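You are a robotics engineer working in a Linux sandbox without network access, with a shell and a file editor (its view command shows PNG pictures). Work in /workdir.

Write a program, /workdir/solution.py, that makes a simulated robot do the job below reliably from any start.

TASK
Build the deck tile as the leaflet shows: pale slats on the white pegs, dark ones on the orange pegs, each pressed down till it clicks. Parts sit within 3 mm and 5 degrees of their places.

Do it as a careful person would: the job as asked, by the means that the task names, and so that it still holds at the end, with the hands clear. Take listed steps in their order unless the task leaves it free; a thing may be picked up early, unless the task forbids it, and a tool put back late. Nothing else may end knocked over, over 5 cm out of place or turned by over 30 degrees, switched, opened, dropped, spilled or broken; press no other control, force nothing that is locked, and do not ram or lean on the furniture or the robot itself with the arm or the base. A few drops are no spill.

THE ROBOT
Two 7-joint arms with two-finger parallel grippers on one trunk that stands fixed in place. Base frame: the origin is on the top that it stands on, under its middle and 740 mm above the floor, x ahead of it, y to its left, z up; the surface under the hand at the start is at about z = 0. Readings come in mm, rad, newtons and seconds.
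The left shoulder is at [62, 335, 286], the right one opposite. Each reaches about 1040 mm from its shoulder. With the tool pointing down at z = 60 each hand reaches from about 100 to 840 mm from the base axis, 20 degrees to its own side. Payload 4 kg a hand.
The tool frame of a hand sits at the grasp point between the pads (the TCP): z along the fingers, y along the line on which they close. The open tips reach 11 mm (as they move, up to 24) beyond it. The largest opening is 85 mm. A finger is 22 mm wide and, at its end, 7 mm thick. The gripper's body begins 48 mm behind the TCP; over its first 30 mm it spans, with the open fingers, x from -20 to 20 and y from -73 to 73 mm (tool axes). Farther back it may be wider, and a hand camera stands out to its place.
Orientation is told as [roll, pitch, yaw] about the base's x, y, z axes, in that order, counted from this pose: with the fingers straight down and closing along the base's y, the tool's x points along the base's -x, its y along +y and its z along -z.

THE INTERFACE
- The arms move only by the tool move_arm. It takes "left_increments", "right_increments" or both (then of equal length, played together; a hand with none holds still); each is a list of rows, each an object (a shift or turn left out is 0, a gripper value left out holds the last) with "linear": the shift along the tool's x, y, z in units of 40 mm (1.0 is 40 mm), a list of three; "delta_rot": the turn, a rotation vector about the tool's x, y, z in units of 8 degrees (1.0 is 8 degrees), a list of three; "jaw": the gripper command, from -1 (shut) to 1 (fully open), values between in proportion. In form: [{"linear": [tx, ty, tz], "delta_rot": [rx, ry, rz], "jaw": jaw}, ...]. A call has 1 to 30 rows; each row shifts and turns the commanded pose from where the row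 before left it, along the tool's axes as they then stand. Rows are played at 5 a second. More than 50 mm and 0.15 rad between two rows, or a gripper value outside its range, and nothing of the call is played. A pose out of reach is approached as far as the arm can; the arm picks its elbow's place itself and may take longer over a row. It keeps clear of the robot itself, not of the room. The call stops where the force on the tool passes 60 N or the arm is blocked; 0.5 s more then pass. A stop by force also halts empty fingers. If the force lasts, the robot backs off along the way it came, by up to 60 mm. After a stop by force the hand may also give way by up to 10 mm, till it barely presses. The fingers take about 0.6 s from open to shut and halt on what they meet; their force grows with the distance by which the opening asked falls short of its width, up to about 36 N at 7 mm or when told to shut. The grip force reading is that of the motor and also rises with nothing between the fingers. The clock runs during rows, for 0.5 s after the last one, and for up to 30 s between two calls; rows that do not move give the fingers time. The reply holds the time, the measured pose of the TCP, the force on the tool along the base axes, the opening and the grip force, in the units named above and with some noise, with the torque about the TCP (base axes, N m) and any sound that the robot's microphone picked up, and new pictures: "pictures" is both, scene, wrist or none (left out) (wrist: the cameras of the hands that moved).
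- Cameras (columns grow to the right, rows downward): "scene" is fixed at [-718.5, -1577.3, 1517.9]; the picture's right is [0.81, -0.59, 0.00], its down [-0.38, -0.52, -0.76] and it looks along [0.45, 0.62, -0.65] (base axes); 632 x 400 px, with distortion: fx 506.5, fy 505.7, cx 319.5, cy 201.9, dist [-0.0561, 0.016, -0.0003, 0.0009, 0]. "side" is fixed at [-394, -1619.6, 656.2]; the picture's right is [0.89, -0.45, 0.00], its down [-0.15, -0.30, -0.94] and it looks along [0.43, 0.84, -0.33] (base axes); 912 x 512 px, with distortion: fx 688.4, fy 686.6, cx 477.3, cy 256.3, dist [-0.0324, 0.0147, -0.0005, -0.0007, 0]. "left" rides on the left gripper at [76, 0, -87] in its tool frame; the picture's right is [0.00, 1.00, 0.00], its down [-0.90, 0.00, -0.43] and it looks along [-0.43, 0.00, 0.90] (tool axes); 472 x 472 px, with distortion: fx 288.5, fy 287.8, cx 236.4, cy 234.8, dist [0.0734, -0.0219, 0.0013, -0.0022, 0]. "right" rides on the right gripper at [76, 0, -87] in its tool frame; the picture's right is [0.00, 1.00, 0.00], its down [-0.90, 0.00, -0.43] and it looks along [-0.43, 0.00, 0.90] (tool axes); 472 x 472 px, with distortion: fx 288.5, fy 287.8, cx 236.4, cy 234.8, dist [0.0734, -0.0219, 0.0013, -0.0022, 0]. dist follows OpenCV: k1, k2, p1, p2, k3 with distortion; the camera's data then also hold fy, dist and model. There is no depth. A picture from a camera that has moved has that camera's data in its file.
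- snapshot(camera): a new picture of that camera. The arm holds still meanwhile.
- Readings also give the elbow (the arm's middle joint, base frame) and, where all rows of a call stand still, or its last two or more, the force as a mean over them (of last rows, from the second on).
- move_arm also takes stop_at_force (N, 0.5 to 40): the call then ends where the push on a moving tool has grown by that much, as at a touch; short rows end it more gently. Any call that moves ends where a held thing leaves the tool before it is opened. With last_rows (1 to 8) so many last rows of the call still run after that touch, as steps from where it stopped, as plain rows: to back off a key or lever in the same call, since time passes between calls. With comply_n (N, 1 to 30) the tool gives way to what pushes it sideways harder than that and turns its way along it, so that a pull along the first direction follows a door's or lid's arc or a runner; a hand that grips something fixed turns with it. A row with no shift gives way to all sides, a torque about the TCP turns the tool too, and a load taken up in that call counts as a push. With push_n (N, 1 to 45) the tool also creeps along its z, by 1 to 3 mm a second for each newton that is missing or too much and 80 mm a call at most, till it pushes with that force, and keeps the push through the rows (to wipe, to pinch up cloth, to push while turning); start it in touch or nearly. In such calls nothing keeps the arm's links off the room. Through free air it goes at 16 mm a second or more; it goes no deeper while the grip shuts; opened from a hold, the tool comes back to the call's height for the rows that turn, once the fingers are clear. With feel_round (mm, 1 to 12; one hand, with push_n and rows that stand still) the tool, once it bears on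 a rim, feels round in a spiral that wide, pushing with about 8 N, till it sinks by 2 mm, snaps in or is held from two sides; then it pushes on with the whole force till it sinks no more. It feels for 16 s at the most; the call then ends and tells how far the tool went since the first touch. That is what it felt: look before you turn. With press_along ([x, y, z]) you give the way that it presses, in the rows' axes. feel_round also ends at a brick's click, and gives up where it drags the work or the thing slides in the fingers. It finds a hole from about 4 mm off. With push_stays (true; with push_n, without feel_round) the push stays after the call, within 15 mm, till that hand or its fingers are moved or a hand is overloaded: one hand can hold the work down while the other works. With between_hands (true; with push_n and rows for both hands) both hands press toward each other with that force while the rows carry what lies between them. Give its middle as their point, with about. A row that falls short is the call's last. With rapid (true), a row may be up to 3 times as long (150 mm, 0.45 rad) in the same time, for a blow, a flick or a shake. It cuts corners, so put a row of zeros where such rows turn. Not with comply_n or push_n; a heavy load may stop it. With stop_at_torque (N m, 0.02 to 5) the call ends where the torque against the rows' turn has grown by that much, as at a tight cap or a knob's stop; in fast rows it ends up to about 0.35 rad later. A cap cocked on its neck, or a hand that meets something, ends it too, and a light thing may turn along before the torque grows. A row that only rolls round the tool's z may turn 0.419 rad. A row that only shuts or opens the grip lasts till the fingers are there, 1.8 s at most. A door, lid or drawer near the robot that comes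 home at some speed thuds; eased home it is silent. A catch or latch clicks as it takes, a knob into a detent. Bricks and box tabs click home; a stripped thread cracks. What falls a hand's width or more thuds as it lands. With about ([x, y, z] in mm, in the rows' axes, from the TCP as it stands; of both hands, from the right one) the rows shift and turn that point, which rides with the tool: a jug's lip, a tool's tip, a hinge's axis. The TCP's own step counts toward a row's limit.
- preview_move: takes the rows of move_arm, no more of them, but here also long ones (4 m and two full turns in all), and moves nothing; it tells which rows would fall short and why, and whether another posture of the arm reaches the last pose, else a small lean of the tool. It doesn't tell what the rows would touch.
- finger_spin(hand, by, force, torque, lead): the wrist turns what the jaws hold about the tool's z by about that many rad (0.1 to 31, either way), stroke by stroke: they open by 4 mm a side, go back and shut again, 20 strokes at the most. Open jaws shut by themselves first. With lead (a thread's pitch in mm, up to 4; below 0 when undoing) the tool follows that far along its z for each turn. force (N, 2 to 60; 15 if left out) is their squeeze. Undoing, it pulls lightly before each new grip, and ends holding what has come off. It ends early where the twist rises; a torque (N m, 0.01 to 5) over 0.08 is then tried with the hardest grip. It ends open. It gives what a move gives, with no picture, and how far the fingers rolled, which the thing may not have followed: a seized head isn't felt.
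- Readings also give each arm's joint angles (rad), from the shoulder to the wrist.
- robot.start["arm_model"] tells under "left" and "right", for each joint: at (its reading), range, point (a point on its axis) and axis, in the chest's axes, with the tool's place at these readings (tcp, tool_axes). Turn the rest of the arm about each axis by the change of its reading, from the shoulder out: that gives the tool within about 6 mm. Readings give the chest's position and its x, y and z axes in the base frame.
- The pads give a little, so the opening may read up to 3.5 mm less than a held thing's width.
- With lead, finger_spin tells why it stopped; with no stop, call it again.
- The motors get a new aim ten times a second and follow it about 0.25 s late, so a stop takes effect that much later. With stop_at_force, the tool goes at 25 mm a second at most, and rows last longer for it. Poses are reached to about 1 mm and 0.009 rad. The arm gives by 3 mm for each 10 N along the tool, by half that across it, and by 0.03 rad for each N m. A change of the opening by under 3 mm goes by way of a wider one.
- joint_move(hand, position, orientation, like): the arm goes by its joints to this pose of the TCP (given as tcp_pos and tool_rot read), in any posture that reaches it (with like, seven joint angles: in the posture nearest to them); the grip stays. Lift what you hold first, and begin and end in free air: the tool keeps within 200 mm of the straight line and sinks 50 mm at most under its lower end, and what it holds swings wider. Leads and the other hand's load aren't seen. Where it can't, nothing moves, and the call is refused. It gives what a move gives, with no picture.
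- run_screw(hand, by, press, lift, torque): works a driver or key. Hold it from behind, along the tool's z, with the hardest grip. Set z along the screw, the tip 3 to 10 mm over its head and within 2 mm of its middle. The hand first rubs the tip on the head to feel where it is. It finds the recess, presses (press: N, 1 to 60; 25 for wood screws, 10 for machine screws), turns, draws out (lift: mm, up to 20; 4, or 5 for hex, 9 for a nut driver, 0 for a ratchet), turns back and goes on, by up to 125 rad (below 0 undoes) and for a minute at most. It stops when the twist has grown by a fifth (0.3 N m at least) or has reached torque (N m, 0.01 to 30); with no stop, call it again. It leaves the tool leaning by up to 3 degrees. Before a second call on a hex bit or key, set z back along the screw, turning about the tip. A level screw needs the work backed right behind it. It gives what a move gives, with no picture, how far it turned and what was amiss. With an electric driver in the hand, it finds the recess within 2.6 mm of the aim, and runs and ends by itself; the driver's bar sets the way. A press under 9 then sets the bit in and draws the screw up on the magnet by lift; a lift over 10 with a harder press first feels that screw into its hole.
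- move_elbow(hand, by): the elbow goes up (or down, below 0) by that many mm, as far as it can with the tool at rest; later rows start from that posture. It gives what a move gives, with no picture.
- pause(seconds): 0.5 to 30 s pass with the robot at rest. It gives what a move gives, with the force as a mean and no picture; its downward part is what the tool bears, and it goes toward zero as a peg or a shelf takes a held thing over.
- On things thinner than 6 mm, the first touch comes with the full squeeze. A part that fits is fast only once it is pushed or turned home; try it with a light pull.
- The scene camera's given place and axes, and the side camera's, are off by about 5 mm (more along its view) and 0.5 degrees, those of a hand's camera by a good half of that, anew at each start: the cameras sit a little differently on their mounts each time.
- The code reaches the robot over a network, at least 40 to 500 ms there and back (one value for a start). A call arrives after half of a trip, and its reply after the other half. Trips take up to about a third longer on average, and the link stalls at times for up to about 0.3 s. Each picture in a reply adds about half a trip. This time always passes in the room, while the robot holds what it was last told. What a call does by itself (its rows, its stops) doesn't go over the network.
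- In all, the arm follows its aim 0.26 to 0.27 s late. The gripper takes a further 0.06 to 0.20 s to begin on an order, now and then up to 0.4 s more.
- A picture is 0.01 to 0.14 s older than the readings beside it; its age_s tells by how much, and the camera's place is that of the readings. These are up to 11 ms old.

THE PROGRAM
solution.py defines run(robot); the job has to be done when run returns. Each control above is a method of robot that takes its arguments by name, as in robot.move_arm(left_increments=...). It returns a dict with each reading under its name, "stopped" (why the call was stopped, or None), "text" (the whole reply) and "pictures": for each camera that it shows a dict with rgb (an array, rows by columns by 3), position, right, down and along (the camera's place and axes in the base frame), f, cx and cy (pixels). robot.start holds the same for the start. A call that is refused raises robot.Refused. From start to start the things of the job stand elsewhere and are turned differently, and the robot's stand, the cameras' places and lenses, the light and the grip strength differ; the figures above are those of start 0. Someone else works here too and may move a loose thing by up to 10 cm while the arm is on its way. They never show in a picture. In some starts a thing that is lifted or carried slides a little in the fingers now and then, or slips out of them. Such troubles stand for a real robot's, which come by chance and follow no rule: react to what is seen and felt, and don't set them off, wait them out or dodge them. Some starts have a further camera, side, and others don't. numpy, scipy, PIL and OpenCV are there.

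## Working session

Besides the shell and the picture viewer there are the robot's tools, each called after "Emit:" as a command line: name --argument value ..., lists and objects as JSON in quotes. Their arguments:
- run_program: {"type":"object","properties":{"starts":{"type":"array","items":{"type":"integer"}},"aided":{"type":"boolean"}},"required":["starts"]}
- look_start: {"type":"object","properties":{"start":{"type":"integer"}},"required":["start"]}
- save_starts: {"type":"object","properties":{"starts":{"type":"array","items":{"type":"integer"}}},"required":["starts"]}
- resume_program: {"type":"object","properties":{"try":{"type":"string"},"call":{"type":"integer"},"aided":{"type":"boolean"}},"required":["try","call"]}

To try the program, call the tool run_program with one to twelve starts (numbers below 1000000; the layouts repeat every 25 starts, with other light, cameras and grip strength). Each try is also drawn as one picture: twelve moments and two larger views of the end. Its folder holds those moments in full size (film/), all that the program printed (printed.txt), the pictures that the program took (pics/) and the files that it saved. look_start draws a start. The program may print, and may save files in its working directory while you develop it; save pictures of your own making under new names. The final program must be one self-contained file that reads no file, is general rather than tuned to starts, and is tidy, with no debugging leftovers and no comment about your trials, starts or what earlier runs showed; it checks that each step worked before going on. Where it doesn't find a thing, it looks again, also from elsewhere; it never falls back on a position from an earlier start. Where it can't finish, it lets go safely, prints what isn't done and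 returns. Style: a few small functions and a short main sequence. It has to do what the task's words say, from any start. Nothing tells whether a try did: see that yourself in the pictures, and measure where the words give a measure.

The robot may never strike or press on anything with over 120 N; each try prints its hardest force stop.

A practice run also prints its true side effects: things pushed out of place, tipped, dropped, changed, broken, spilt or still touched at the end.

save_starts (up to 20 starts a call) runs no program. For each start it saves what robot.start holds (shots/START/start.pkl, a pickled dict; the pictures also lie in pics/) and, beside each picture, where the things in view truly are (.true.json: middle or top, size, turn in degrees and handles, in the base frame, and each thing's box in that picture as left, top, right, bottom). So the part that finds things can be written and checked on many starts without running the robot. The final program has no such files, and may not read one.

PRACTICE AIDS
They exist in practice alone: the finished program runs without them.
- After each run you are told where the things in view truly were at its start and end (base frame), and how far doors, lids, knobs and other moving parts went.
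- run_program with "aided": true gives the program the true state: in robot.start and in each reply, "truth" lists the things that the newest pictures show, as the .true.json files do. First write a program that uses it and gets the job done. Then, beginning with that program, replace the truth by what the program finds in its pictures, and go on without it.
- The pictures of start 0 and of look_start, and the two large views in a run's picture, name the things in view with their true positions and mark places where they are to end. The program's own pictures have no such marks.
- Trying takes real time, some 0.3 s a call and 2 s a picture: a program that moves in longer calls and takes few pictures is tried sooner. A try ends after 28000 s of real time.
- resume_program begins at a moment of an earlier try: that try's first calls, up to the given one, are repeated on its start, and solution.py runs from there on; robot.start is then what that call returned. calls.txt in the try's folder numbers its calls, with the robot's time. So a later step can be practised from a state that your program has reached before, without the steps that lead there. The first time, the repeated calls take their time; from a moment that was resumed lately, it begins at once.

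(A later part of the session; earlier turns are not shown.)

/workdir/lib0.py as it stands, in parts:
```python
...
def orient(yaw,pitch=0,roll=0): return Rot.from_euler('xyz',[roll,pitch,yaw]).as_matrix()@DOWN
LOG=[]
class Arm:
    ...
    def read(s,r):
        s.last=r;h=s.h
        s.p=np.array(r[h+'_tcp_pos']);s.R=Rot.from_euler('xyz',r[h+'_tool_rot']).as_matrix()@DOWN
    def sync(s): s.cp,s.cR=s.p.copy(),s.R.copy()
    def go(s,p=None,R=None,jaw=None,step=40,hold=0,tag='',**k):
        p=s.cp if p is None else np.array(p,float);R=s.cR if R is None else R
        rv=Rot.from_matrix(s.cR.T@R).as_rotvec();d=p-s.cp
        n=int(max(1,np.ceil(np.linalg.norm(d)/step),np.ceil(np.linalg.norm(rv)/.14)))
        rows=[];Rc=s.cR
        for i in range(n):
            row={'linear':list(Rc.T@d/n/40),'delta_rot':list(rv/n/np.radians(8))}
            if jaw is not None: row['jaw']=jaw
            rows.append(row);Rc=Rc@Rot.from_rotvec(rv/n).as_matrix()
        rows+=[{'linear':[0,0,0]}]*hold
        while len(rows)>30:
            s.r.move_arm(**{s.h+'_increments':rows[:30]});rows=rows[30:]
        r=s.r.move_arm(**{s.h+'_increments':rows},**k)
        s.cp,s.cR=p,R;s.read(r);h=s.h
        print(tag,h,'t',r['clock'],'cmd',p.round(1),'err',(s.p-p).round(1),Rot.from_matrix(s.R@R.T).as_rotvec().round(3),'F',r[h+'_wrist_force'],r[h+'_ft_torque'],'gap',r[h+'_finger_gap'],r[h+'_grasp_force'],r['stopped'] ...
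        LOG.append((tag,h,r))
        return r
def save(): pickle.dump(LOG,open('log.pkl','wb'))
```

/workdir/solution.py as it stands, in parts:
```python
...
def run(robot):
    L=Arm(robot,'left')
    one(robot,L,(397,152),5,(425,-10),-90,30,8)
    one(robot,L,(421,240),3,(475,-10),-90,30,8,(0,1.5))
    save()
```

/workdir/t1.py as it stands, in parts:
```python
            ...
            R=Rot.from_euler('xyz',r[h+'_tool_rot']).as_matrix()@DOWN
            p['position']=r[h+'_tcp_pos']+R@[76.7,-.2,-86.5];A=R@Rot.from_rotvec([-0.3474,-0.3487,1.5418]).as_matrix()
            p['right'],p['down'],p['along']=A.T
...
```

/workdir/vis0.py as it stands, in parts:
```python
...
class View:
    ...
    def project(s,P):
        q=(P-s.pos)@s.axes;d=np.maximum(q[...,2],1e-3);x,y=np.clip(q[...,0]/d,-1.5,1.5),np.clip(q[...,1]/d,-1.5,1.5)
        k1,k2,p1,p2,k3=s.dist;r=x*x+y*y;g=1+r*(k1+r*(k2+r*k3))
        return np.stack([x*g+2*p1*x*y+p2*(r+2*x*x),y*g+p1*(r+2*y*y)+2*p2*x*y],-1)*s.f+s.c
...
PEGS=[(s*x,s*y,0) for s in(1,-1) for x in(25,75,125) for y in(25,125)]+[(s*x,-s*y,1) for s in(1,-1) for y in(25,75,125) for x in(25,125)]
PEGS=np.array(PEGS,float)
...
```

View /workdir/a.png

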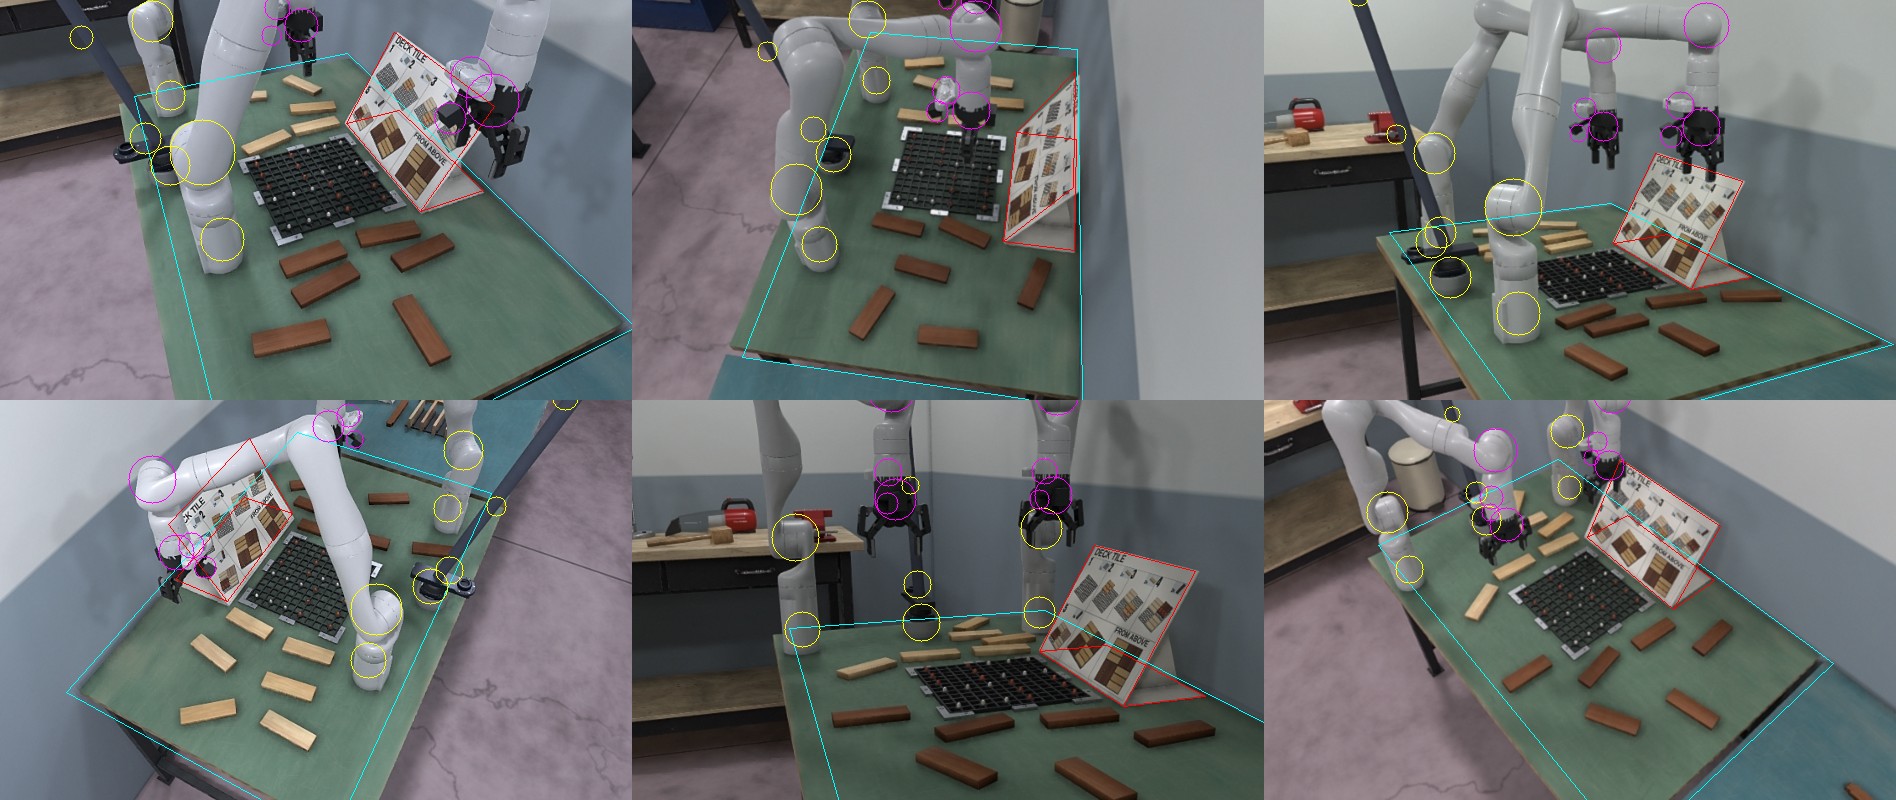

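```bash
cd /workdir; cat > t3.py <<'E'
from vis0 import *
import pickle,json
np.set_printoptions(suppress=True,linewidth=200,precision=3)
S={}
for s in range(25):
    d=pickle.load(open(f'shots/{s}/start.pkl','rb'))
    for c in('left','right','scene'):
        v=View(d['pictures'][c])
        def add(k,P):
            uv=v.project(P)
            if not(5<uv[0]<465 and 5<uv[1]<(270 if c!='scene' else 390)): return
            x,y=uv.round().astype(int);S.setdefault((k,c=='scene'),[]).append(v.rgb[y-1:y+2,x-1:x+2].mean((0,1)))
        for t in json.load(open(f'shots/{s}/pics/000_{c}.true.json'))['things']:
            R=Rot.from_euler('z',t['yaw']+(0 if t['name'][0]=='p' else 90),degrees=True).as_matrix();o=np.r_[t['centre'][:2],0]
            if 'slat' in t['name']:
                for x in(-50,0,50): add(t['name'],o+R@[x,0,16])
            if 'grid' in t['name'] and c!='scene':
                for g in PEGS: add('peg%d'%g[2],o+R@[g[0],g[1],14])
for k,C in sorted(S.items()):
    C=np.array(C);R,G,B=C.T;q=[0,1,5,25,50,75,95,99,100]
    print(k,len(C));print('  a',np.percentile((R-G)/(R+G),q));print('  b',np.percentile((G-B)/(G+B),q));print('  R',np.percentile(R,q).round())
E
python3 t3.py
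```

```text
('dark tile slat', False) 215
  a [0.159 0.166 0.175 0.189 0.199 0.21  0.224 0.234 0.236]
  b [0.097 0.11  0.123 0.143 0.157 0.174 0.195 0.206 0.211]
  R [ 65.  77.  92. 112. 124. 141. 157. 180. 188.]
('dark tile slat', True) 440
  a [-0.098 -0.069 -0.017  0.136  0.197  0.214  0.232  0.238  0.24 ]
  b [-0.098 -0.033 -0.019  0.131  0.16   0.182  0.207  0.218  0.244]
  R [ 34.  46.  61.  84.  96. 112. 167. 197. 215.]
('pale tile slat', False) 199
  a [0.002 0.034 0.05  0.062 0.073 0.092 0.11  0.13  0.146]
  b [0.079 0.086 0.104 0.127 0.147 0.165 0.19  0.2   0.215]
  R [130. 133. 145. 164. 179. 207. 243. 254. 255.]
('pale tile slat', True) 450
  a [-0.064 -0.039 -0.012  0.045  0.067  0.082  0.102  0.116  0.13 ]
  b [-0.032 -0.027 -0.     0.112  0.134  0.155  0.181  0.196  0.202]
  R [ 22.  73. 105. 149. 172. 189. 210. 217. 227.]
('peg0', False) 258
  a [-0.071 -0.058 -0.027 -0.012 -0.004  0.006  0.017  0.033  0.035]
  b [-0.044 -0.027 -0.01   0.009  0.017  0.03   0.04   0.054  0.06 ]
  R [ 31.  43.  50.  86. 142. 175. 212. 248. 255.]
('peg1', False) 242
  a [-0.057 -0.036  0.035  0.202  0.294  0.351  0.391  0.402  0.41 ]
  b [-0.037 -0.021  0.02   0.085  0.142  0.2    0.258  0.279  0.293]
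  R [ 35.  44.  54.  78. 118. 150. 188. 232. 241.]
```

Emit:
save_starts --starts '[33,58,25,26,27,28,29,30,31,32,34,35,36,37,38,39,40,41,42,43]'

```text
shots/33: start.pkl, pics/000_scene.true.json, pics/000_right.true.json, pics/000_left.true.json, pics/000_side.true.json
shots/58: start.pkl, pics/000_scene.true.json, pics/000_right.true.json, pics/000_left.true.json, pics/000_side.true.json
shots/25: start.pkl, pics/000_scene.true.json, pics/000_right.true.json, pics/000_left.true.json, pics/000_side.true.json
shots/26: start.pkl, pics/000_scene.true.json, pics/000_right.true.json, pics/000_left.true.json, pics/000_side.true.json
shots/27: start.pkl, pics/000_scene.true.json, pics/000_right.true.json, pics/000_left.true.json, pics/000_side.true.json
shots/28: start.pkl, pics/000_scene.true.json, pics/000_right.true.json, pics/000_left.true.json, pics/000_side.true.json
shots/29: start.pkl, pics/000_scene.true.json, pics/000_right.true.json, pics/000_left.true.json, pics/000_side.true.json
shots/30: start.pkl, pics/000_scene.true.json, pics/000_right.true.json, pics/000_left.true.json, pics/000_side.true.json
shots/31: start.pkl, pics/000_scene.true.json, pics/000_right.true.json, pics/000_left.true.json, pics/000_side.true.json
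shots/32: start.pkl, pics/000_scene.true.json, pics/000_right.true.json, pics/000_left.true.json, pics/000_side.true.json
shots/34: start.pkl, pics/000_scene.true.json, pics/000_right.true.json, pics/000_left.true.json, pics/000_side.true.json
shots/35: start.pkl, pics/000_scene.true.json, pics/000_right.true.json, pics/000_left.true.json, pics/000_side.true.json
shots/36: start.pkl, pics/000_scene.true.json, pics/000_right.true.json, pics/000_left.true.json, pics/000_side.true.json
shots/37: start.pkl, pics/000_scene.true.json, pics/000_right.true.json, pics/000_left.true.json, pics/000_side.true.json
shots/38: start.pkl, pics/000_scene.true.json, pics/000_right.true.json, pics/000_left.true.json, pics/000_side.true.json
shots/39: start.pkl, pics/000_scene.true.json, pics/000_right.true.json, pics/000_left.true.json, pics/000_side.true.json
shots/40: start.pkl, pics/000_scene.true.json, pics/000_right.true.json, pics/000_left.true.json, pics/000_side.true.json
shots/41: start.pkl, pics/000_scene.true.json, pics/000_right.true.json, pics/000_left.true.json, pics/000_side.true.json
shots/42: start.pkl, pics/000_scene.true.json, pics/000_right.true.json, pics/000_left.true.json, pics/000_side.true.json
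shots/43: start.pkl, pics/000_scene.true.json, pics/000_right.true.json, pics/000_left.true.json, pics/000_side.true.json
```

```bash
mkdir -p /workdir/src; cd /workdir; cat > src/a_vision.py <<'E'
"""Builds the deck tile: finds the grid and the slats, lays each slat on its pegs and presses it home.

A pose is [x, y, z, roll, pitch, yaw] in the base frame (mm, rad); a frame is its 4 x 4 matrix.
Hand frame: at the TCP, z back along the fingers, y along their closing line, the camera toward -x.
Slat frame: in the middle of the top face, x along the length.
Grid frame: under the middle of the grid, x toward the leaflet, y to its reader's left.
"""
import itertools
from dataclasses import dataclass

import cv2
import numpy as np
from scipy.optimize import least_squares
from scipy.spatial.transform import Rotation

PI = np.pi
LENGTH, WIDTH, THICK, CHAMFER = 144.0, 44.0, 16.0, 1.5
GRID_HALF, PEG_MIDDLE, PEG_TOP, SEATED_TOP = 150.0, 13.0, 17.5, 25.0
LEAFLET_FOOT, LEAFLET_HALF, LEAFLET_TOP, LEAFLET_LEAN = 192.0, 210.0, 265.0, 0.525

# The leaflet's steps in their order: the kind of slat and its places (x, y, yaw) in the grid frame.
STEPS = (("pale", [(x, 75, PI / 2) for x in (75, 125, 25)]),
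         ("pale", [(-x, -75, PI / 2) for x in (75, 125, 25)]),
         ("dark", [(75, -y, 0) for y in (75, 125, 25)]),
         ("dark", [(-75, y, 0) for y in (75, 125, 25)]))
PEGS = np.array([(x + end * np.cos(yaw), y + end * np.sin(yaw), PEG_MIDDLE)
                 for _, places in STEPS for x, y, yaw in places for end in (-50, 50)])
PEG_IS_ORANGE = np.repeat([kind == "dark" for kind, _ in STEPS], 6)


class Setback(Exception):
    """A step did not work."""


# ---------------------------------------------------------------- geometry

def frame(pose):
    pose = np.asarray(pose, float)
    matrix = np.zeros(pose.shape[:-1] + (4, 4))
    matrix[..., :3, :3] = Rotation.from_euler("xyz", pose[..., 3:]).as_matrix()
    matrix[..., :3, 3], matrix[..., 3, 3] = pose[..., :3], 1
    return matrix


def level(x, y, z, yaw=0.0):
    return frame([x, y, z, 0, 0, yaw])


def pose_of(matrix):
    return np.r_[matrix[:3, 3], Rotation.from_matrix(matrix[:3, :3]).as_euler("xyz")]


def transform(matrix, points):
    return np.asarray(points, float) @ matrix[:3, :3].T + matrix[:3, 3]


def raised(pose, by):
    return pose + [0, 0, by, 0, 0, 0]


def wrap(angle, period=2 * PI):
    return (angle + period / 2) % period - period / 2


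def norm(vectors):
    return np.linalg.norm(vectors, axis=-1)


def lattice(xs, ys, z):
    x, y = np.meshgrid(xs, ys)
    return np.dstack([x, y, np.full(x.shape, float(z))])


def tilt(matrix):
    return np.arccos(min(1.0, matrix[2, 2]))


def apart(a, b):
    """How far two frames lie from each other, seen from above."""
    return norm(a[:2, 3] - b[:2, 3])


def gap_to_slat(slat_frame, points):
    """How far points lie outside a slat's outline, seen from above."""
    local = transform(np.linalg.inv(slat_frame), points)[..., :2]
    return norm(np.maximum(abs(local) - [LENGTH / 2, WIDTH / 2], 0))


# ---------------------------------------------------------------- seeing

class View:
    """A picture and its camera's frame; for a hand camera, gap is the opening of the fingers."""

    def __init__(self, picture, gap=None):
        self.rgb, self.gap = np.asarray(picture["rgb"], np.float32), gap
        axes = np.column_stack([picture[name] for name in ("right", "down", "along")])
        self.frame = level(*picture["position"])
        self.frame[:3, :3] = Rotation.from_matrix(axes).as_matrix()
        self.focal = np.array([picture["f"], picture.get("fy", picture["f"])])
        self.centre = np.array([picture["cx"], picture["cy"]])
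        self.dist = picture.get("dist", np.zeros(5))

    def pixels(self, points):
        local = transform(np.linalg.inv(self.frame), points)
        x, y = (np.clip(local[..., i] / np.maximum(local[..., 2], 1e-6), -1.3, 1.3) for i in (0, 1))
        k1, k2, p1, p2, k3 = self.dist
        r = x * x + y * y
        gain = 1 + r * (k1 + r * (k2 + r * k3))
        return self.centre + self.focal * np.stack([x * gain + 2 * p1 * x * y + p2 * (r + 2 * x * x),
                                                    y * gain + 2 * p2 * x * y + p1 * (r + 2 * y * y)], -1)

    def shows(self, points):
        """Which points are in the picture and not behind the hand's own fingers."""
        pixels = self.pixels(points)
        shown = ((pixels > 1) & (pixels < np.array(self.rgb.shape[1::-1]) - 2)).all(-1)
        if self.gap is not None:
            x, y = np.moveaxis((pixels - self.centre) / self.focal, -1, 0)
            shown &= (y < 0.06) | ((abs(x) < (self.gap + 4) / 270) & (y < 0.58))
        return shown

    def colours(self, points):
        pixels = self.pixels(points).astype(np.float32)
        return cv2.remap(self.rgb, pixels, None, cv2.INTER_LINEAR, borderMode=cv2.BORDER_REPLICATE)


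def hues(colours):
    """How red against green, and how green against blue, whatever the brightness."""
    red, green, blue = np.moveaxis(colours + 2, -1, 0)
    return (red - green) / (red + green), (green - blue) / (green + blue)


def is_wood(colours, kind):
    red, yellow = hues(colours)
    wood = (red > -0.015) & (yellow > 0.04) & (red + yellow > 0.085)
    dark = (red > 0.11) & (red > 0.85 * yellow)
    return wood & dark if kind == "dark" else (wood | (colours[..., 0] > 248)) & ~dark


def spot_pegs(view):
    """Rows (x, y, is orange) of the small bright spots that have dark all round them."""
    span = np.arange(-450, 450, 1.5)
    points = lattice(view.frame[0, 3] + span, view.frame[1, 3] + span, PEG_MIDDLE)
    colours = cv2.GaussianBlur(view.colours(points), (0, 0), 1.0)
    red = colours[..., 0]
    ring = abs(np.hypot(*np.mgrid[-7:8, -7:8]) - 6) < 0.6
    spots = (red > 1.4 * cv2.dilate(red, ring.astype(np.uint8))) & (red > 50) & view.shows(points)
    spots &= (red == cv2.dilate(red, np.ones((9, 9)))) & (hues(colours)[0] > -0.05)
    return np.column_stack([points[spots][:, :2], hues(colours[spots])[0] > 0.12])


def find_grid(views):
    """The grid's frame, but for a half turn, from its pattern of pegs; None where that is in doubt."""
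    spots = np.vstack([spot_pegs(view) for view in views])
    links = (spots[:, None, :2] - spots[:, :2]).reshape(-1, 2)
    links = links[abs(norm(links) - 50) < 4]
    if not len(links):
        return None
    square = np.angle(np.exp(4j * np.arctan2(links[:, 1], links[:, 0])).sum()) / 4
    guesses = []
    for yaw in (square, square + PI / 2):
        centres = spots[:, None, :2] - transform(level(0, 0, 0, yaw), PEGS)[:, :2]
        centres = centres[spots[:, 2:] == PEG_IS_ORANGE]
        for agree in norm(centres[:, None] - centres) < 14:
            guesses.append((agree.sum(), np.r_[centres[agree].mean(0), 100 * yaw]))
    votes, best = max(guesses, key=lambda guess: guess[0])
    rival = max(count for count, other in guesses if norm(other - best) > 30)
    return level(*best[:2], 0, best[2] / 100) if votes >= max(8, rival + 2) else None


def measure_pegs(view, grid, bare):
    """The bare pegs that the view shows: their places in the grid frame and their exact pixels."""
    span = np.arange(-10, 10.1, 0.4)
    patch = lattice(span, span, 0)
    radius = norm(patch)
    pegs, pixels = [], []
    for peg in PEGS[bare]:
        middle = transform(grid, peg)
        for reach in (10, 8, 7, 6.5):
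            red = view.colours(middle + patch)[..., 0]
            dark, bright = np.median(red[(radius > 6.5) & (radius < 9)]), np.percentile(red[radius < reach], 93)
            threshold = 0.5 if reach > 7 else 0.15
            weight = np.clip(((red - dark) / max(bright - dark, 1) - threshold) / 0.2, 0, 1) * (radius < reach)
            middle = middle + np.tensordot(weight, patch, 2) / max(weight.sum(), 1)
        if bright > 1.6 * dark and 40 < weight.sum() * 0.4 ** 2 < 100 and view.shows(middle + patch).all():
            pegs.append(peg)
            pixels.append(view.pixels(middle))
    return np.reshape(pegs, (-1, 3)), np.reshape(pixels, (-1, 2))


def paper_along(view, grid, ys):
    """For each y of the grid frame: up to 1 where the leaflet's foot is seen, down to -1 where the table is."""
    points = np.array([[(LEAFLET_FOOT + LEAFLET_LEAN * z, y, z) for y in ys] for z in range(15, 70, 5)])
    points = transform(grid, points)
    colours = view.colours(points)
    red, yellow = hues(colours)
    paper = (abs(red) < 0.04) & (abs(yellow - 0.02) < 0.045) & (colours[..., 1] > 85)
    return ((1.0 * paper - (red < -0.055)) * view.shows(points)).mean(0)


def spot_slats(view, kind, around, radius, top=THICK):
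    """Rough frames, best first, of slat-sized outlines filled with that kind of wood at that height."""
    step, found = 2.0, []
    span = np.arange(-radius - LENGTH / 2, radius + LENGTH / 2, step)
    points = lattice(around[0] + span, around[1] + span, top)
    colours = view.colours(points)
    wood = (is_wood(colours, kind) & view.shows(points)).astype(np.float32)
    if wood.sum() * step ** 2 < 0.8 * LENGTH * WIDTH:
        return []
    shades = shading(colours)
    slope_x, slope_y = (cv2.Sobel(shades, -1, *axis) / 8 for axis in ((1, 0), (0, 1)))
    window = lattice(np.arange(-80, 81, step), np.arange(-80, 81, step), 0)
    for yaw in np.arange(0, PI, PI / 60):
        x, y, _ = np.moveaxis(transform(level(0, 0, 0, -yaw), window), -1, 0)
        along = np.minimum(norm(slope_x * np.cos(yaw) + slope_y * np.sin(yaw)) / 0.04, 1)
        across = np.minimum(norm(slope_y * np.cos(yaw) - slope_x * np.sin(yaw)) / 0.04, 1)
        inner_x, inner_y = abs(x) < LENGTH / 2 - 5, abs(y) < WIDTH / 2 - 5
        edges = [mean_over(across, inner_x & (abs(y - side) < 1.5)) for side in (-WIDTH / 2, WIDTH / 2)]
        edges += [mean_over(along, inner_y & (abs(x - end) < 1.5)) for end in (-LENGTH / 2, LENGTH / 2)]
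        score = (np.mean(edges, 0) + np.min(edges, 0)) / 2 - mean_over(across, inner_x & inner_y)
        score -= 2 * (1 - mean_over(wood, inner_x & inner_y))
        peaks = (score > 0.25) & (score == cv2.dilate(score, np.ones((9, 9))))
        found += [(value, level(*point, yaw)) for value, point in zip(score[peaks], points[peaks])]
    kept = []
    for _, slat in sorted(found, key=lambda pair: -pair[0]):
        if all(gap_to_slat(other, slat[:3, 3]) > 8 for other in kept):
            kept.append(slat)
    return kept


def shading(colours):
    """Colours in terms in which a change of hue counts for more than a shadow."""
    return np.stack([*hues(colours + 10), 0.25 * np.log(colours.mean(-1) + 15)], -1).astype(np.float32)


def mean_over(image, mask):
    return cv2.filter2D(image.astype(np.float32), -1, (mask / mask.sum()).astype(np.float32))


def trace_edge(view, slat, axis, side, reach):
    """Looks for one edge of a slat's outline within reach of where its frame puts it.

    Gives points of that edge in the slat frame, the pixels where they are seen, the edge's
    normals in the picture and its contrast; None where too little of it is in view."""
    half, outward = (LENGTH / 2, WIDTH / 2), side * np.eye(3)[axis]
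    spread = np.linspace(-1, 1, (12, 36)[axis])[:, None]
    eye = transform(np.linalg.inv(slat), view.frame[:3, 3])
    slant = (half[axis] - eye @ outward) / eye[2]
    inset, depth = (0, THICK) if slant < 0 else (0, CHAMFER) if slant < 1 else (CHAMFER, 0)
    edge = outward * (half[axis] - inset) + spread * np.eye(3)[1 - axis] * (half[1 - axis] - 5) - [0, 0, depth]
    shown = view.shows(transform(slat, edge))
    if shown.mean() < 0.35:
        return None
    edge, spread = edge[shown], spread[shown] - spread[shown].mean()
    offsets = np.linspace(-reach - 2, reach + 2, 61)
    step = offsets[1] - offsets[0]
    best = (-np.inf, None)
    for skew in np.linspace(-1, 1, 21) * reach * (0.4, 0.8)[axis]:
        strip = edge[:, None] + (offsets + skew * spread)[..., None] * outward
        shades = shading(view.colours(transform(slat, strip)))
        unlike = norm(shades - shades[:, :4].mean(1, keepdims=True))
        rise = np.gradient(cv2.GaussianBlur(unlike, (0, 1), 0.5 / step), step, axis=1)
        rise = np.sort(rise, 0)[:len(rise) * 4 // 5].mean(0)[4:-4]
        if rise.max() > best[0]:
            best = (rise.max(), strip[:, 4 + rise.argmax()])
    pixels = view.pixels(transform(slat, best[1]))
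    normals = np.gradient(pixels, axis=0)[:, ::-1] * [1, -1]
    return edge, pixels, normals / norm(normals)[:, None], best[0]


def fit_slat(view, guess, play, reaches=(7, 3, 1.5)):
    """Fits a slat's frame to its outline. play: how far (mm) its height and its ends may be off the guess.

    Gives the frame and the misfit in pixels."""
    slack = np.array([30, 30, play, play / 70, play / 70, 0.5])
    shift = np.zeros(6)
    for reach in reaches:
        slat = guess @ frame(shift)
        traces = [trace_edge(view, slat, axis, side, reach) for axis in (0, 1) for side in (-1, 1)]
        traces = [trace for trace in traces if trace and trace[3] > 0.012]
        if len(traces) < 3:
            return guess, np.inf
        edge, pixels, normals = (np.vstack([trace[i] for trace in traces]) for i in range(3))

        def misfit(trial):
            errors = ((view.pixels(transform(guess @ frame(trial), edge)) - pixels) * normals).sum(1)
            return np.r_[errors, 2 * trial / slack]

        shift = least_squares(misfit, shift, x_scale=[1, 1, 1, 0.02, 0.02, 0.02]).x
    return guess @ frame(shift), np.sqrt(np.mean(misfit(shift)[:-6] ** 2))
E
cat > t4.py <<'E'
exec(open('src/a_vision.py').read())
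import pickle,json,time,sys,os
np.set_printoptions(suppress=True,linewidth=200,precision=1)
def truth(s):
    T={}
    for c in('scene','side','left','right'):
        for t in json.load(open(f'shots/{s}/pics/000_{c}.true.json'))['things']: T[(t['name'],tuple(t['centre']))]=t
    return list(T.values())
E=[];tm=[]
for s in range(0,44):
    d=pickle.load(open(f'shots/{s}/start.pkl','rb'));T=truth(s)
    V={c:View(p,85 if c in('left','right') else None) for c,p in d['pictures'].items()}
    g=find_grid([V['left'],V['right']]);tg=[t for t in T if 'grid' in t['name']][0];tl=[t for t in T if 'leaf' in t['name']][0]
    G=level(*tg['centre'][:2],0,np.radians(tg['yaw']+90))
    o=[s,None if g is None else (pose_of(np.linalg.inv(G)@g)[[0,1,5]]*[1,1,57])]
    ys=np.arange(-450,451,5.)
    for GG in (G,G@level(0,0,0,PI)):
        ev=sum(paper_along(v,GG,ys)*(1 if v.gap else .3) for c,v in V.items() if c!='side')
        sc=np.convolve(ev,np.ones(85),'same');o+=[round(sc.max()),ys[sc.argmax()]-transform(np.linalg.inv(G),tl['centre'])[1].round()]
    seen=set();fp=[]
    if s<25:
      for c,v in V.items():
        for k in('pale','dark'):
            t0=time.time();S=spot_slats(v,k,G[:2,3],680) if v.gap is None else spot_slats(v,k,v.frame[:2,3]+[100,0],300);tm.append(time.time()-t0)
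            for f in S:
                i=min([i for i,t in enumerate(T) if k in t['name']],key=lambda i:norm(f[:2,3]-T[i]['centre'][:2]));t=T[i]
                e=norm(f[:2,3]-t['centre'][:2])
                f2,m=fit_slat(v,f,3) if v.gap else (f,0)
                if e>25: fp.append((c,k,f[:2,3].round(),round(m,1)))
                else:
                    if c!='side':seen.add(i)
                    if v.gap: E.append((e,norm(f2[:2,3]-t['centre'][:2]),57*wrap(pose_of(f2)[5]-np.radians(t['yaw']+(90 if k=='dark' else 0)),PI),f2[2,3],57*tilt(f2),m))
    print(*o,len(seen),fp)
np.set_printoptions(precision=2)
print(len(E),np.percentile(E,[0,5,50,95,100],axis=0),np.percentile(tm,[5,50,95]))
E
python3 t4.py
```

```text
Still running in the background as job /tmp/bash_jobs.1000/0d04697a6aa7 (pid 1447).
```

```bash
cd /workdir; kill -- -$(cat /tmp/bash_jobs.1000/0d04697a6aa7/pid); cat /tmp/bash_jobs.1000/0d04697a6aa7/std*; cat > t5.py <<'E'
exec(open('src/a_vision.py').read())
import pickle,cProfile,pstats
d=pickle.load(open(f'shots/0/start.pkl','rb'))
V={c:View(p,85 if c in('left','right') else None) for c,p in d['pictures'].items()}
def f():
    print(find_grid([V['left'],V['right']]))
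    S=spot_slats(V['left'],'pale',V['left'].frame[:2,3],300);print(len(S))
    print(fit_slat(V['left'],S[0],3))
cProfile.run('f()','/tmp/p');pstats.Stats('/tmp/p').sort_stats('cumtime').print_stats(14)
E
python3 t5.py | cut -c1-150
```

```text
[[ 9.99978332e-01 -6.58302442e-03  0.00000000e+00  3.50667284e+02]
 [ 6.58302442e-03  9.99978332e-01  0.00000000e+00 -9.07547748e+01]
 [ 0.00000000e+00  0.00000000e+00  1.00000000e+00  0.00000000e+00]
 [ 0.00000000e+00  0.00000000e+00  0.00000000e+00  1.00000000e+00]]
2
(array([[ 9.98755087e-01, -1.96084523e-02, -4.58670327e-02,
         4.21824859e+02],
       [ 3.01438414e-02,  9.69868385e-01,  2.41757452e-01,
         2.45315701e+02],
       [ 3.97444955e-02, -2.42839093e-01,  9.69252057e-01,
         1.49699496e+01],
       [ 0.00000000e+00,  0.00000000e+00,  0.00000000e+00,
         1.00000000e+00]]), np.float64(0.8845354424350007))
Tue Dec 22 16:02:06 2026    /tmp/p

         104556 function calls (104444 primitive calls) in 3.941 seconds

   Ordered by: cumulative time
   List reduced from 318 to 14 due to restriction <14>

   ncalls  tottime  percall  cumtime  percall filename:lineno(function)
        1    0.000    0.000    3.941    3.941 {built-in method builtins.exec}
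        1    0.000    0.000    3.941    3.941 <string>:1(<module>)
        1    0.001    0.001    3.941    3.941 /workdir/t5.py:5(f)
        1    0.127    0.127    3.717    3.717 <string>:200(spot_slats)
      360    0.006    0.000    3.263    0.009 <string>:235(mean_over)
      360    3.233    0.009    3.233    0.009 {filter2D}
     4046    0.269    0.000    0.269    0.000 {method 'reduce' of 'numpy.ufunc' objects}
      934    0.001    0.000    0.266    0.000 <string>:65(norm)
        1    0.004    0.004    0.117    0.117 <string>:151(find_grid)
        1    0.000    0.000    0.104    0.104 <string>:270(fit_slat)
        2    0.004    0.002    0.100    0.050 <string>:139(spot_pegs)
      451    0.049    0.000    0.096    0.000 <string>:103(pixels)
       12    0.010    0.001    0.080    0.007 <string>:239(trace_edge)
```

```bash
cd /workdir; cat > ed.py <<'E'
import re
def setdef(path,name,new):
    s=open(path).read()
    m=re.search(r'^(?:@\w+.*\n)?(?:def|class) %s\b.*?(?=^\S|\Z)'%name.replace('.','\\.'),s,re.S|re.M) if False else re.search(r'^(?:def|class) %s\b[^\n]*\n(?:(?:[ \t][^\n]*)?\n)*'%name,s,re.M)
    assert m,name
    new=new.strip('\n')
    s=s[:m.start()]+(new+'\n\n\n' if new else '')+s[m.end():]
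    open(path,'w').write(s.rstrip('\n')+'\n')
def rep(path,a,b):
    s=open(path).read();assert s.count(a)==1,(s.count(a),a);open(path,'w').write(s.replace(a,b))
E
python3 - <<'E'
from ed import *
p='src/a_vision.py'
setdef(p,'spot_slats','''
def shading(colours):
    """Colours in terms in which a change of hue counts for more than a shadow."""
    return np.stack([*hues(colours + 10), 0.25 * np.log(colours.mean(-1) + 15)], -1).astype(np.float32)


def outline_scores(layers):
    """How well a slat lying along the rows fits at each pixel of a plan (2 mm a pixel) of shading and wood."""
    along, across = (np.minimum(norm(cv2.Sobel(layers[..., :3], -1, *axis)) / 0.32, 1) for axis in ((1, 0), (0, 1)))
    sides, ends = cv2.blur(across, (67, 1)), cv2.blur(cv2.dilate(along, np.ones((1, 3))), (1, 17))
    edges = [np.roll(sides, by, 0) for by in (-11, 11)] + [np.roll(ends, by, 1) for by in (-36, 36)]
    return (np.mean(edges, 0) + np.min(edges, 0)) / 2 - cv2.blur(across + 2 * (1 - layers[..., 3]), (69, 19))


def spot_slats(view, kind, around, radius, top=THICK):
    """Rough frames, best first, of slat-sized outlines filled with that kind of wood at that height."""
    span = np.arange(-radius - LENGTH / 2, radius + LENGTH / 2, 2)
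    points = lattice(around[0] + span, around[1] + span, top)
    colours = view.colours(points)
    wood = is_wood(colours, kind) & view.shows(points)
    layers, found = np.dstack([shading(colours), wood]), []
    blobs = cv2.findContours(cv2.dilate(wood.astype(np.uint8), None), cv2.RETR_EXTERNAL, cv2.CHAIN_APPROX_SIMPLE)[0]
    for blob in (blob for blob in blobs if cv2.contourArea(blob) * 4 > 0.8 * LENGTH * WIDTH):
        middle, extent = cv2.minEnclosingCircle(blob)
        half = int(extent) + 8
        for yaw in np.arange(0, PI, PI / 60):
            warp = (level(*middle, 0, yaw) @ level(-half, -half, 0))[:2, [0, 1, 3]]
            score = outline_scores(cv2.warpAffine(layers, warp, (2 * half, 2 * half),
                                                  flags=cv2.INTER_LINEAR | cv2.WARP_INVERSE_MAP))
            for row, column in np.argwhere((score > 0.25) & (score == cv2.dilate(score, np.ones((9, 9))))):
                found.append((score[row, column], level(*points[0, 0, :2] + 2 * warp @ [column, row, 1], top, yaw)))
    kept = []
    for _, slat in sorted(found, key=lambda pair: -pair[0]):
        if all(gap_to_slat(other, slat[:3, 3]) > 8 for other in kept):
            kept.append(slat)
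    return kept
''')
s=open(p).read()
i=s.rindex('def shading');j=s.index('def trace_edge');open(p,'w').write(s[:i]+s[j:])
rep(p,'''            return np.r_[errors, 2 * trial / slack]''','''            return np.r_[errors * weights, trial / slack]''')
rep(p,'''for i in range(3))

        def''','''for i in range(3))
        weights = np.concatenate([np.full(len(trace[0]), 2 / np.sqrt(len(trace[0]))) for trace in traces])

        def''')
rep(p,"np.sqrt(np.mean(misfit(shift)[:-6] ** 2))","norm(misfit(shift)[:-6]) / norm(weights)")
rep(p,"play / 70, play / 70","play / 140, play / 70")
E
sed -i 's/fit_slat(v,f,3)/fit_slat(v,f,2)/' t4.py
time timeout 550 python3 -u t4.py | cut -c1-250
```

```text
0 [ 0.7 -5.8  0.4] 52 -7.0 5 213.0 11 [('side', 'pale', array([468., 290.]), 0), ('side', 'pale', array([403., 195.]), 0)]
1 [ 1.7 -3.   0. ] 61 -1.0 4 54.0 8 [('scene', 'pale', array([440., 263.]), 0), ('scene', 'pale', array([181., 248.]), 0), ('scene', 'pale', array([191., 368.]), 0), ('scene', 'pale', array([501., 359.]), 0), ('scene', 'pale', array([225., 527.]), 0)
2 [ 0.4 -1.5 -0.3] 31 -3.0 6 152.0 9 [('side', 'pale', array([646., 105.]), 0), ('side', 'dark', array([413., -40.]), 0), ('side', 'dark', array([ 169., -126.]), 0)]
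3 [-0.8  1.1  0.3] 39 -4.0 1 -349.0 10 [('scene', 'pale', array([-18., 490.]), 0), ('scene', 'pale', array([-379.,  497.]), 0), ('side', 'dark', array([ 470., -470.]), 0), ('side', 'dark', array([ 366., -623.]), 0), ('side', 'dark', array([ 139., -54
4 [ 4.  -3.1 -0. ] 51 -10.0 16 -115.0 8 [('scene', 'pale', array([ 679., -197.]), 0), ('scene', 'pale', array([-77., 542.]), 0), ('side', 'pale', array([184.,  86.]), 0), ('side', 'pale', array([223., 177.]), 0), ('side', 'pale', array([ 693., -271.]
5 [-3.5  4.  -0. ] 40 6.0 8 101.0 5 [('scene', 'pale', array([165., 695.]), 0), ('scene', 'pale', array([341., 561.]), 0), ('scene', 'pale', array([417., 735.]), 0), ('scene', 'pale', array([360., 451.]), 0), ('scene', 'pale', array([519., 612.]), 0)
6 [-0.6  0.6  0.3] 60 1.0 -10 -424.0 11 [('scene', 'pale', array([-333.,  738.]), 0), ('side', 'pale', array([444., 285.]), 0), ('side', 'pale', array([439., 393.]), 0), ('side', 'pale', array([240., 351.]), 0), ('side', 'pale', array([479., 286.]), 
7 [-2.   6.5  1. ] 49 5.0 -10 -180.0 8 [('scene', 'dark', array([ 268., -324.]), 0), ('side', 'pale', array([ 754., -102.]), 0), ('side', 'dark', array([ 481., -134.]), 0), ('side', 'dark', array([ 564., -270.]), 0), ('side', 'dark', array([ 545., -2
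8 [2.  1.9 0.6] 48 5.0 -12 450.0 10 [('side', 'pale', array([213., 173.]), 0), ('side', 'pale', array([300., -51.]), 0), ('side', 'pale', array([305., 125.]), 0)]
9 [-1.8 -3.1  1. ] 75 -4.0 4 -324.0 12 [('side', 'pale', array([628.,  12.]), 0), ('side', 'pale', array([797., -60.]), 0), ('side', 'dark', array([748., -83.]), 0), ('side', 'dark', array([666.,  38.]), 0)]
10 [-1.3  2.1  0.1] 48 -1.0 6 29.0 8 [('scene', 'dark', array([ 313., -298.]), 0), ('scene', 'dark', array([ 265., -210.]), 0), ('scene', 'dark', array([ 505., -274.]), 0), ('side', 'pale', array([135., 511.]), 0), ('side', 'pale', array([ 99., 669.]
11 [ 0.1  1.2 -0.1] 67 2.0 4 417.0 10 [('scene', 'pale', array([-380.,  691.]), 0), ('scene', 'pale', array([-196.,  745.]), 0)]
12 [ 1.7  0.8 -0.3] 66 -11.0 13 -356.0 8 [('scene', 'pale', array([405., 301.]), 0), ('scene', 'pale', array([196.,   7.]), 0), ('scene', 'pale', array([-337.,  273.]), 0), ('scene', 'pale', array([-214.,  268.]), 0), ('side', 'pale', array([ 733., -
13 [-0.3 -1.1 -0.3] 41 -10.0 -5 430.0 11 [('scene', 'dark', array([ 121., -592.]), 0), ('side', 'pale', array([241., 194.]), 0), ('side', 'pale', array([238.,  89.]), 0)]
14 [ 0.7  0.5 -0.6] 34 1.0 8 101.0 10 [('side', 'dark', array([ 523., -150.]), 0), ('side', 'dark', array([475.,  -7.]), 0)]
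15 [-0.5 -1.  -0.6] 45 3.0 15 123.0 10 [('scene', 'pale', array([570., 249.]), 0), ('side', 'pale', array([-41., 882.]), 0)]
16 [ 0.5 -2.6 -0. ] 71 0.0 -2 305.0 12 [('side', 'pale', array([343.,  32.]), 0), ('side', 'pale', array([351., 292.]), 0)]
17 [-2.3  1.6 -0.1] 74 0.0 7 -450.0 8 [('scene', 'dark', array([ 503., -370.]), 0), ('scene', 'dark', array([ 466., -527.]), 0), ('side', 'pale', array([451., 110.]), 0)]
18 [-2.2 -2.7 -0.2] 55 3.0 1 -252.0 12 [('side', 'pale', array([260., 378.]), 0), ('side', 'pale', array([243., 447.]), 0), ('side', 'pale', array([438., 398.]), 0), ('side', 'pale', array([398., 588.]), 0), ('side', 'pale', array([445., 477.]), 0), 
19 [ 1.1 -6.3  0.3] 43 -8.0 5 -78.0 10 [('scene', 'pale', array([-329.,  544.]), 0), ('side', 'pale', array([512., 117.]), 0), ('side', 'pale', array([ 744., -123.]), 0), ('side', 'pale', array([ 618., -276.]), 0)]
20 [ 2.  -4.6 -0.5] 35 -1.0 5 -436.0 7 [('side', 'pale', array([270., 393.]), 0), ('side', 'pale', array([432., 402.]), 0), ('side', 'pale', array([326., 477.]), 0), ('side', 'pale', array([342., 621.]), 0), ('side', 'pale', array([460., 497.]), 0), 
21 [-2.4  0.5  0.2] 34 0.0 3 270.0 11 [('scene', 'pale', array([527., 296.]), 0), ('side', 'pale', array([525., 287.]), 0), ('side', 'pale', array([423., 123.]), 0), ('side', 'pale', array([395., 219.]), 0), ('side', 'pale', array([385., 176.]), 0)]
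22 [-2.7  2.3  0.6] 75 -4.0 1 -314.0 11 [('side', 'pale', array([244., 477.]), 0), ('side', 'pale', array([195., 286.]), 0)]
23 [-0.2 -0.1 -0.2] 27 0.0 24 240.0 10 [('side', 'pale', array([-32., 888.]), 0), ('side', 'pale', array([168., 890.]), 0), ('side', 'pale', array([312., 890.]), 0), ('side', 'pale', array([664., 221.]), 0), ('side', 'dark', array([498., -69.]), 0)]
24 [0.6 1.  0.2] 51 -2.0 17 -182.0 10 [('scene', 'pale', array([-331.,  544.]), 0)]
25 [-3.7  0.5  0.3] 30 3.0 -1 198.0 0 []
26 [-2.5  2.7  0.5] 62 4.0 0 359.0 0 []
27 [-2.4  2.8 -0.6] 46 2.0 2 -333.0 0 []
28 [-2.2  0.2  0.5] 32 1.0 3 -119.0 0 []
29 None 40 -5.0 13 445.0 0 []
30 [-4.2  0.7  0.2] 47 6.0 18 156.0 0 []
31 [ 0.1  0.1 -0.1] 66 -4.0 -10 -424.0 0 []
32 [ 0.1 -0.4  0.3] 52 0.0 -12 465.0 0 []
33 [ 1.6 -1.9 -0.3] 34 -5.0 -12 -450.0 0 []
34 [-3.5  2.4 -0.2] 74 1.0 4 -409.0 0 []
35 [-0.8 -1.1  1.1] 15 -6.0 1 -56.0 0 []
36 [-1.3  0.5  0. ] 79 2.0 -8 -433.0 0 []
37 None 56 -1.0 19 -296.0 0 []
38 [0.  0.8 0.4] 22 -10.0 9 120.0 0 []
39 [-0.7  0.5 -0.5] 47 1.0 8 76.0 0 []
40 [-3.3  0.9 -0.6] 44 8.0 10 113.0 0 []
41 None 52 0.0 4 160.0 0 []
42 [ 0.7  4.4 -0.3] 54 0.0 19 -330.0 0 []
43 [-1.9  1.4 -0.2] 53 -2.0 2 -187.0 0 []
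115 [[  0.85   0.14 -16.91  11.17   0.     0.03]
 [  1.08   0.84  -0.69  13.14   0.03   0.1 ]
 [  3.71   3.27   0.1   15.59   0.43   0.3 ]
 [  8.14   7.54   0.67  17.86   1.74   1.24]
 [ 16.5   15.77   1.43  18.28   3.36    nan]] [0.02 0.2  3.62]
numpy/lib/_function_base_impl.py:4671: RuntimeWarning: invalid value encountered in subtract
  diff_b_a = subtract(b, a)

real	2m43.352s
user	2m44.219s
sys	0m3.759s
```

```bash
cd /workdir; sed -i "s/r\['stopped'\],r.get('sound'))/(r['stopped'] or '')[:17],r.get('heard'),[r[k] for k in r if 'reach' in k]) if tag else 0/" lib0.py; cat lib0.py - > solution.py <<'E'
def near(robot,h,p):
    r=robot.snapshot(camera=h);LOG.append(('snap',h,r))
    t=min([t for t in r['truth'] if 'slat' in t['name']],key=lambda t:np.linalg.norm(np.array(t['centre'][:2])-p));print('   TRUE',t['centre'],t['yaw'],t['tilt'],t['foot_top_z'],[t['centre'] for t in r['truth'] if 'grid' in t['name']])
def one(robot,A,s,yaw,t,ty,zg,off=(0,0)):
    print('=====',s,t,zg,off)
    A.go([*s,90],orient(np.radians(yaw)),jaw=.4)
    A.go([*s,zg],step=15,hold=2)
    A.go(jaw=-1,hold=1)
    e=A.R.T@(np.r_[s,0]-A.p)
    A.go([*s,80])
    R=orient(np.radians(ty));q=np.array(t)+off-(R@[e[0],0,0])[:2]
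    A.go([*q,80],R)
    A.go([*q,zg+22],step=10,hold=2)
    r=A.go([*q,zg+8],step=1,stop_at_force=6,tag='touch')
    if r['stopped']: A.cp[2]=A.p[2]
    near(robot,A.h,t)
    r=A.go(jaw=.25,hold=2,tag='open');near(robot,A.h,t)
    A.go([*t,70]);A.go(jaw=-1);A.go([*t,60],hold=1)
    for f in(4,10,20):
        r=A.go([*t,35],step=1,stop_at_force=f,tag='press%d'%f)
        A.cp[2]=A.p[2]
    near(robot,A.h,t)
    A.go([*t,90],jaw=-1)
def run(robot):
    L=Arm(robot,'left');R=Arm(robot,'right')
    L.go([400,100,200],orient(1.6))
    one(robot,L,(397,152),185,(425,-10),90,31,(0,1.2))
    one(robot,L,(421,240),183,(475,-10),90,31)
    one(robot,L,(445,368),149,(375,-10),90,31,(0,1.5))
    print(L.last['left_joint angles'],L.last['left_elbow'])
    r=robot.move_elbow(hand='left',by=200);print(r['clock'],r['left_joint angles'],r['left_elbow'],r['left_tcp_pos'],r['text'][-150:])
    R.go([400,-500,200],orient(-1.5),jaw=-1)
    print(R.last['right_joint angles'],R.last['right_elbow'])
    r=robot.move_elbow(hand='right',by=200);print(r['clock'],r['right_joint angles'],r['right_elbow'],r['right_tcp_pos'])
    R.go([368,-528,50])
    R.go([368,-528,35],step=2,stop_at_force=3,tag='top');R.cp[2]=R.p[2]
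    R.go(R.cp+[60,0,0],step=8,push_n=4,tag='drag');R.sync();near(robot,'right',(420,-528))
    R.go(R.cp+[0,0,80])
    O=orient(0,-.87);O=orient(-.6,-.87);tip=O@[-11,0,24]
    R.go(np.array([635,-400,80])-tip,O,tag='lean')
    R.go(np.array([635,-400,26])-tip)
    R.go(np.array([635,-400,10])-tip,step=2,stop_at_force=3,tag='top');R.cp[2]=R.p[2]
    R.go(R.cp+[0,0,-3],hold=2,tag='bear')
    R.go(R.cp+[-60,0,0],step=8,hold=2,tag='drag');near(robot,'right',(600,-400))
    R.go(R.cp+[0,0,80])
    save()
E
```

```text
(no output)
```

Emit:
run_program --starts '[0]' --aided true

```text
start 0: the program ran to its end; ended at 111 s after 70 calls; force stops 0; side effects: none; picture: runs/006_start0/film.png
truly, at the start (base frame, mm): pale tile slat middle [209.0, 140.0, 8.0], turned 155.0 degrees; pale tile slat middle [201.0, 244.0, 8.0], turned 13.0 degrees; pale tile slat middle [250.0, 384.0, 8.0], turned 162.0 degrees; pale tile slat middle [397.0, 152.0, 8.0], turned 5.0 degrees; pale tile slat middle [421.0, 240.0, 8.0], turned 3.0 degrees; pale tile slat middle [445.0, 368.0, 8.0], turned -31.0 degrees; dark tile slat middle [226.0, -324.0, 8.0], turned -78.0 degrees; dark tile slat middle [265.0, -400.0, 8.0], turned -89.0 degrees; dark tile slat middle [148.0, -529.0, 8.0], turned 15.0 degrees; dark tile slat middle [459.0, -339.0, 8.0], turned 81.0 degrees; dark tile slat middle [368.0, -528.0, 8.0], turned 10.0 degrees; dark tile slat middle [635.0, -400.0, 8.0], turned 63.0 degrees; leaflet middle [634.0, -73.0, 133.0], turned -90.0 degrees; tile grid middle [350.0, -85.0, 9.0], turned -90.0 degrees
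truly, at the end (base frame, mm): pale tile slat middle [209.0, 140.0, 8.0], turned 155.0 degrees; pale tile slat middle [201.0, 244.0, 8.0], turned 13.0 degrees; pale tile slat middle [250.0, 384.0, 8.0], turned 162.0 degrees; pale tile slat middle [426.0, -10.0, 17.0], turned -90.0 degrees; pale tile slat middle [476.0, -10.0, 17.0], turned -90.0 degrees; pale tile slat middle [376.0, -10.0, 17.0], turned -90.0 degrees; dark tile slat middle [226.0, -324.0, 8.0], turned -78.0 degrees; dark tile slat middle [265.0, -400.0, 8.0], turned -89.0 degrees; dark tile slat middle [148.0, -529.0, 8.0], turned 15.0 degrees; dark tile slat middle [459.0, -339.0, 8.0], turned 81.0 degrees; dark tile slat middle [425.0, -529.0, 8.0], turned -1.0 degrees; dark tile slat middle [635.0, -400.0, 8.0], turned 63.0 degrees; tile grid middle [351.0, -85.0, 9.0], turned -90.0 degrees; leaflet middle [634.0, -73.0, 133.0], turned -90.0 degrees
, 0.1, -0.7] [-0.03, -0.01, 0.01] gap 53.3 0.1  None []
   TRUE [376.0, -10.0, 18.0] -90.0 0 [10.0, 26.0] [[351.0, -85.0, 9.0]]
press4 left t 85.5 cmd [375. -10.  35.] err [-0.6  0.3 14. ] [ 0.002 -0.    -0.002] F [-0.4, 0.7, 1.5] [0.0, 0.04, 0.01] gap 0.0 25.9 stopped in row 13 snap []
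press10 left t 87.6 cmd [375. -10.  35.] err [-0.6  0.2 14. ] [ 0.     0.    -0.002] F [-0.6, 0.1, 0.5] [-0.04, 0.0, 0.0] gap 0.0 25.8 stopped in row 8  None []
press20 left t 90.2 cmd [375. -10.  35.] err [-0.6  0.1 14. ] [ 0.     0.    -0.002] F [0.6, 0.0, 2.0] [0.01, -0.01, 0.0] gap 0.0 25.6 stopped in row 10 None []
   TRUE [376.0, -10.0, 17.0] -90.0 0 [9.0, 25.0] [[351.0, -85.0, 9.0]]
[0.728, 0.634, -0.147, 1.749, 0.127, 0.766, 0.635] [248.2, 170.5, 623.8]
92.1 [0.726, 0.635, -0.147, 1.747, 0.127, 0.77, 0.637] [249.6, 168.9, 626.4] [374.8, -11.3, 90.2]  1.51, -2.524]
right_elbow: [212.2, -211.7, 661.7]
chest position: [-0.1, -0.2, 285.8]
chest axes: [[1.0, 0.0, 0.0], [0.0, 1.0, 0.0], [0.0, 0.0, 1.0]]
[0.435, 1.052, 1.881, 1.913, -0.981, 1.655, -3.06] [400.6, -188.4, 486.9]
95.7 [0.433, 1.051, 1.876, 1.913, -0.983, 1.653, -3.056] [400.6, -186.4, 489.2] [399.5, -501.0, 199.8]
top right t 99.3 cmd [ 368. -528.   35.] err [-0.7  0.9  4.6] [ 0.002 -0.002 -0.001] F [0.1, 0.9, 0.4] [-0.02, -0.01, 0.02] gap 0.0 28.7 stopped in row 7  None []
drag right t 101.5 cmd [ 428.  -528.    39.6] err [-1.4  0.2  0.1] [ 0.     0.    -0.003] F [-1.5, -0.5, 2.2] [-0.06, 0.07, -0.01] gap 0.0 25.8  None []
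   TRUE [424.0, -529.0, 8.0] -1.0 0 [0.0, 16.0] [[351.0, -85.0, 9.0]]
lean right t 103.7 cmd [ 614.  -385.6   87.1] err [-128.8  -98.5   19.6] [ 0.537  0.313 -0.585] F [0.2, -0.3, 0.0] [-0.02, -0.02, -0.03] gap 0.0 29.0  None ['row 3 (row 3: the arm would meet the other arm; short by 7.0 mm and 0.035 rad)']
top right t 108.5 cmd [ 614.  -385.6   17.1] err [-131.6  -82.3   66.8] [ 0.54   0.312 -0.585] F [0.8, 0.7, -0.8] [0.01, 0.01, 0.02] gap 0.0 29.2  None []
bear right t 109.3 cmd [ 614.  -385.6   80.9] err [-131.6  -82.3    3. ] [ 0.54   0.312 -0.585] F [-0.3, 0.2, -0.3] [-0.01, 0.01, 0.0] gap 0.0 29.1  None ['row 1 (row 1: the arm would meet the other arm; short by 3.0 mm and 0.0 rad)']
drag right t 110.1 cmd [ 554.  -385.6   80.9] err [-71.6 -82.3   3. ] [ 0.54   0.312 -0.585] F [-0.3, -0.1, 0.3] [-0.02, -0.01, -0.01] gap 0.0 28.5  None ['row 1 (row 1: the arm would meet the other arm; short by 8.0 mm and 0.0 rad)']
   TRUE [635.0, -400.0, 8.0] 63.0 0 [0.0, 16.0] [[351.0, -85.0, 9.0]]
```

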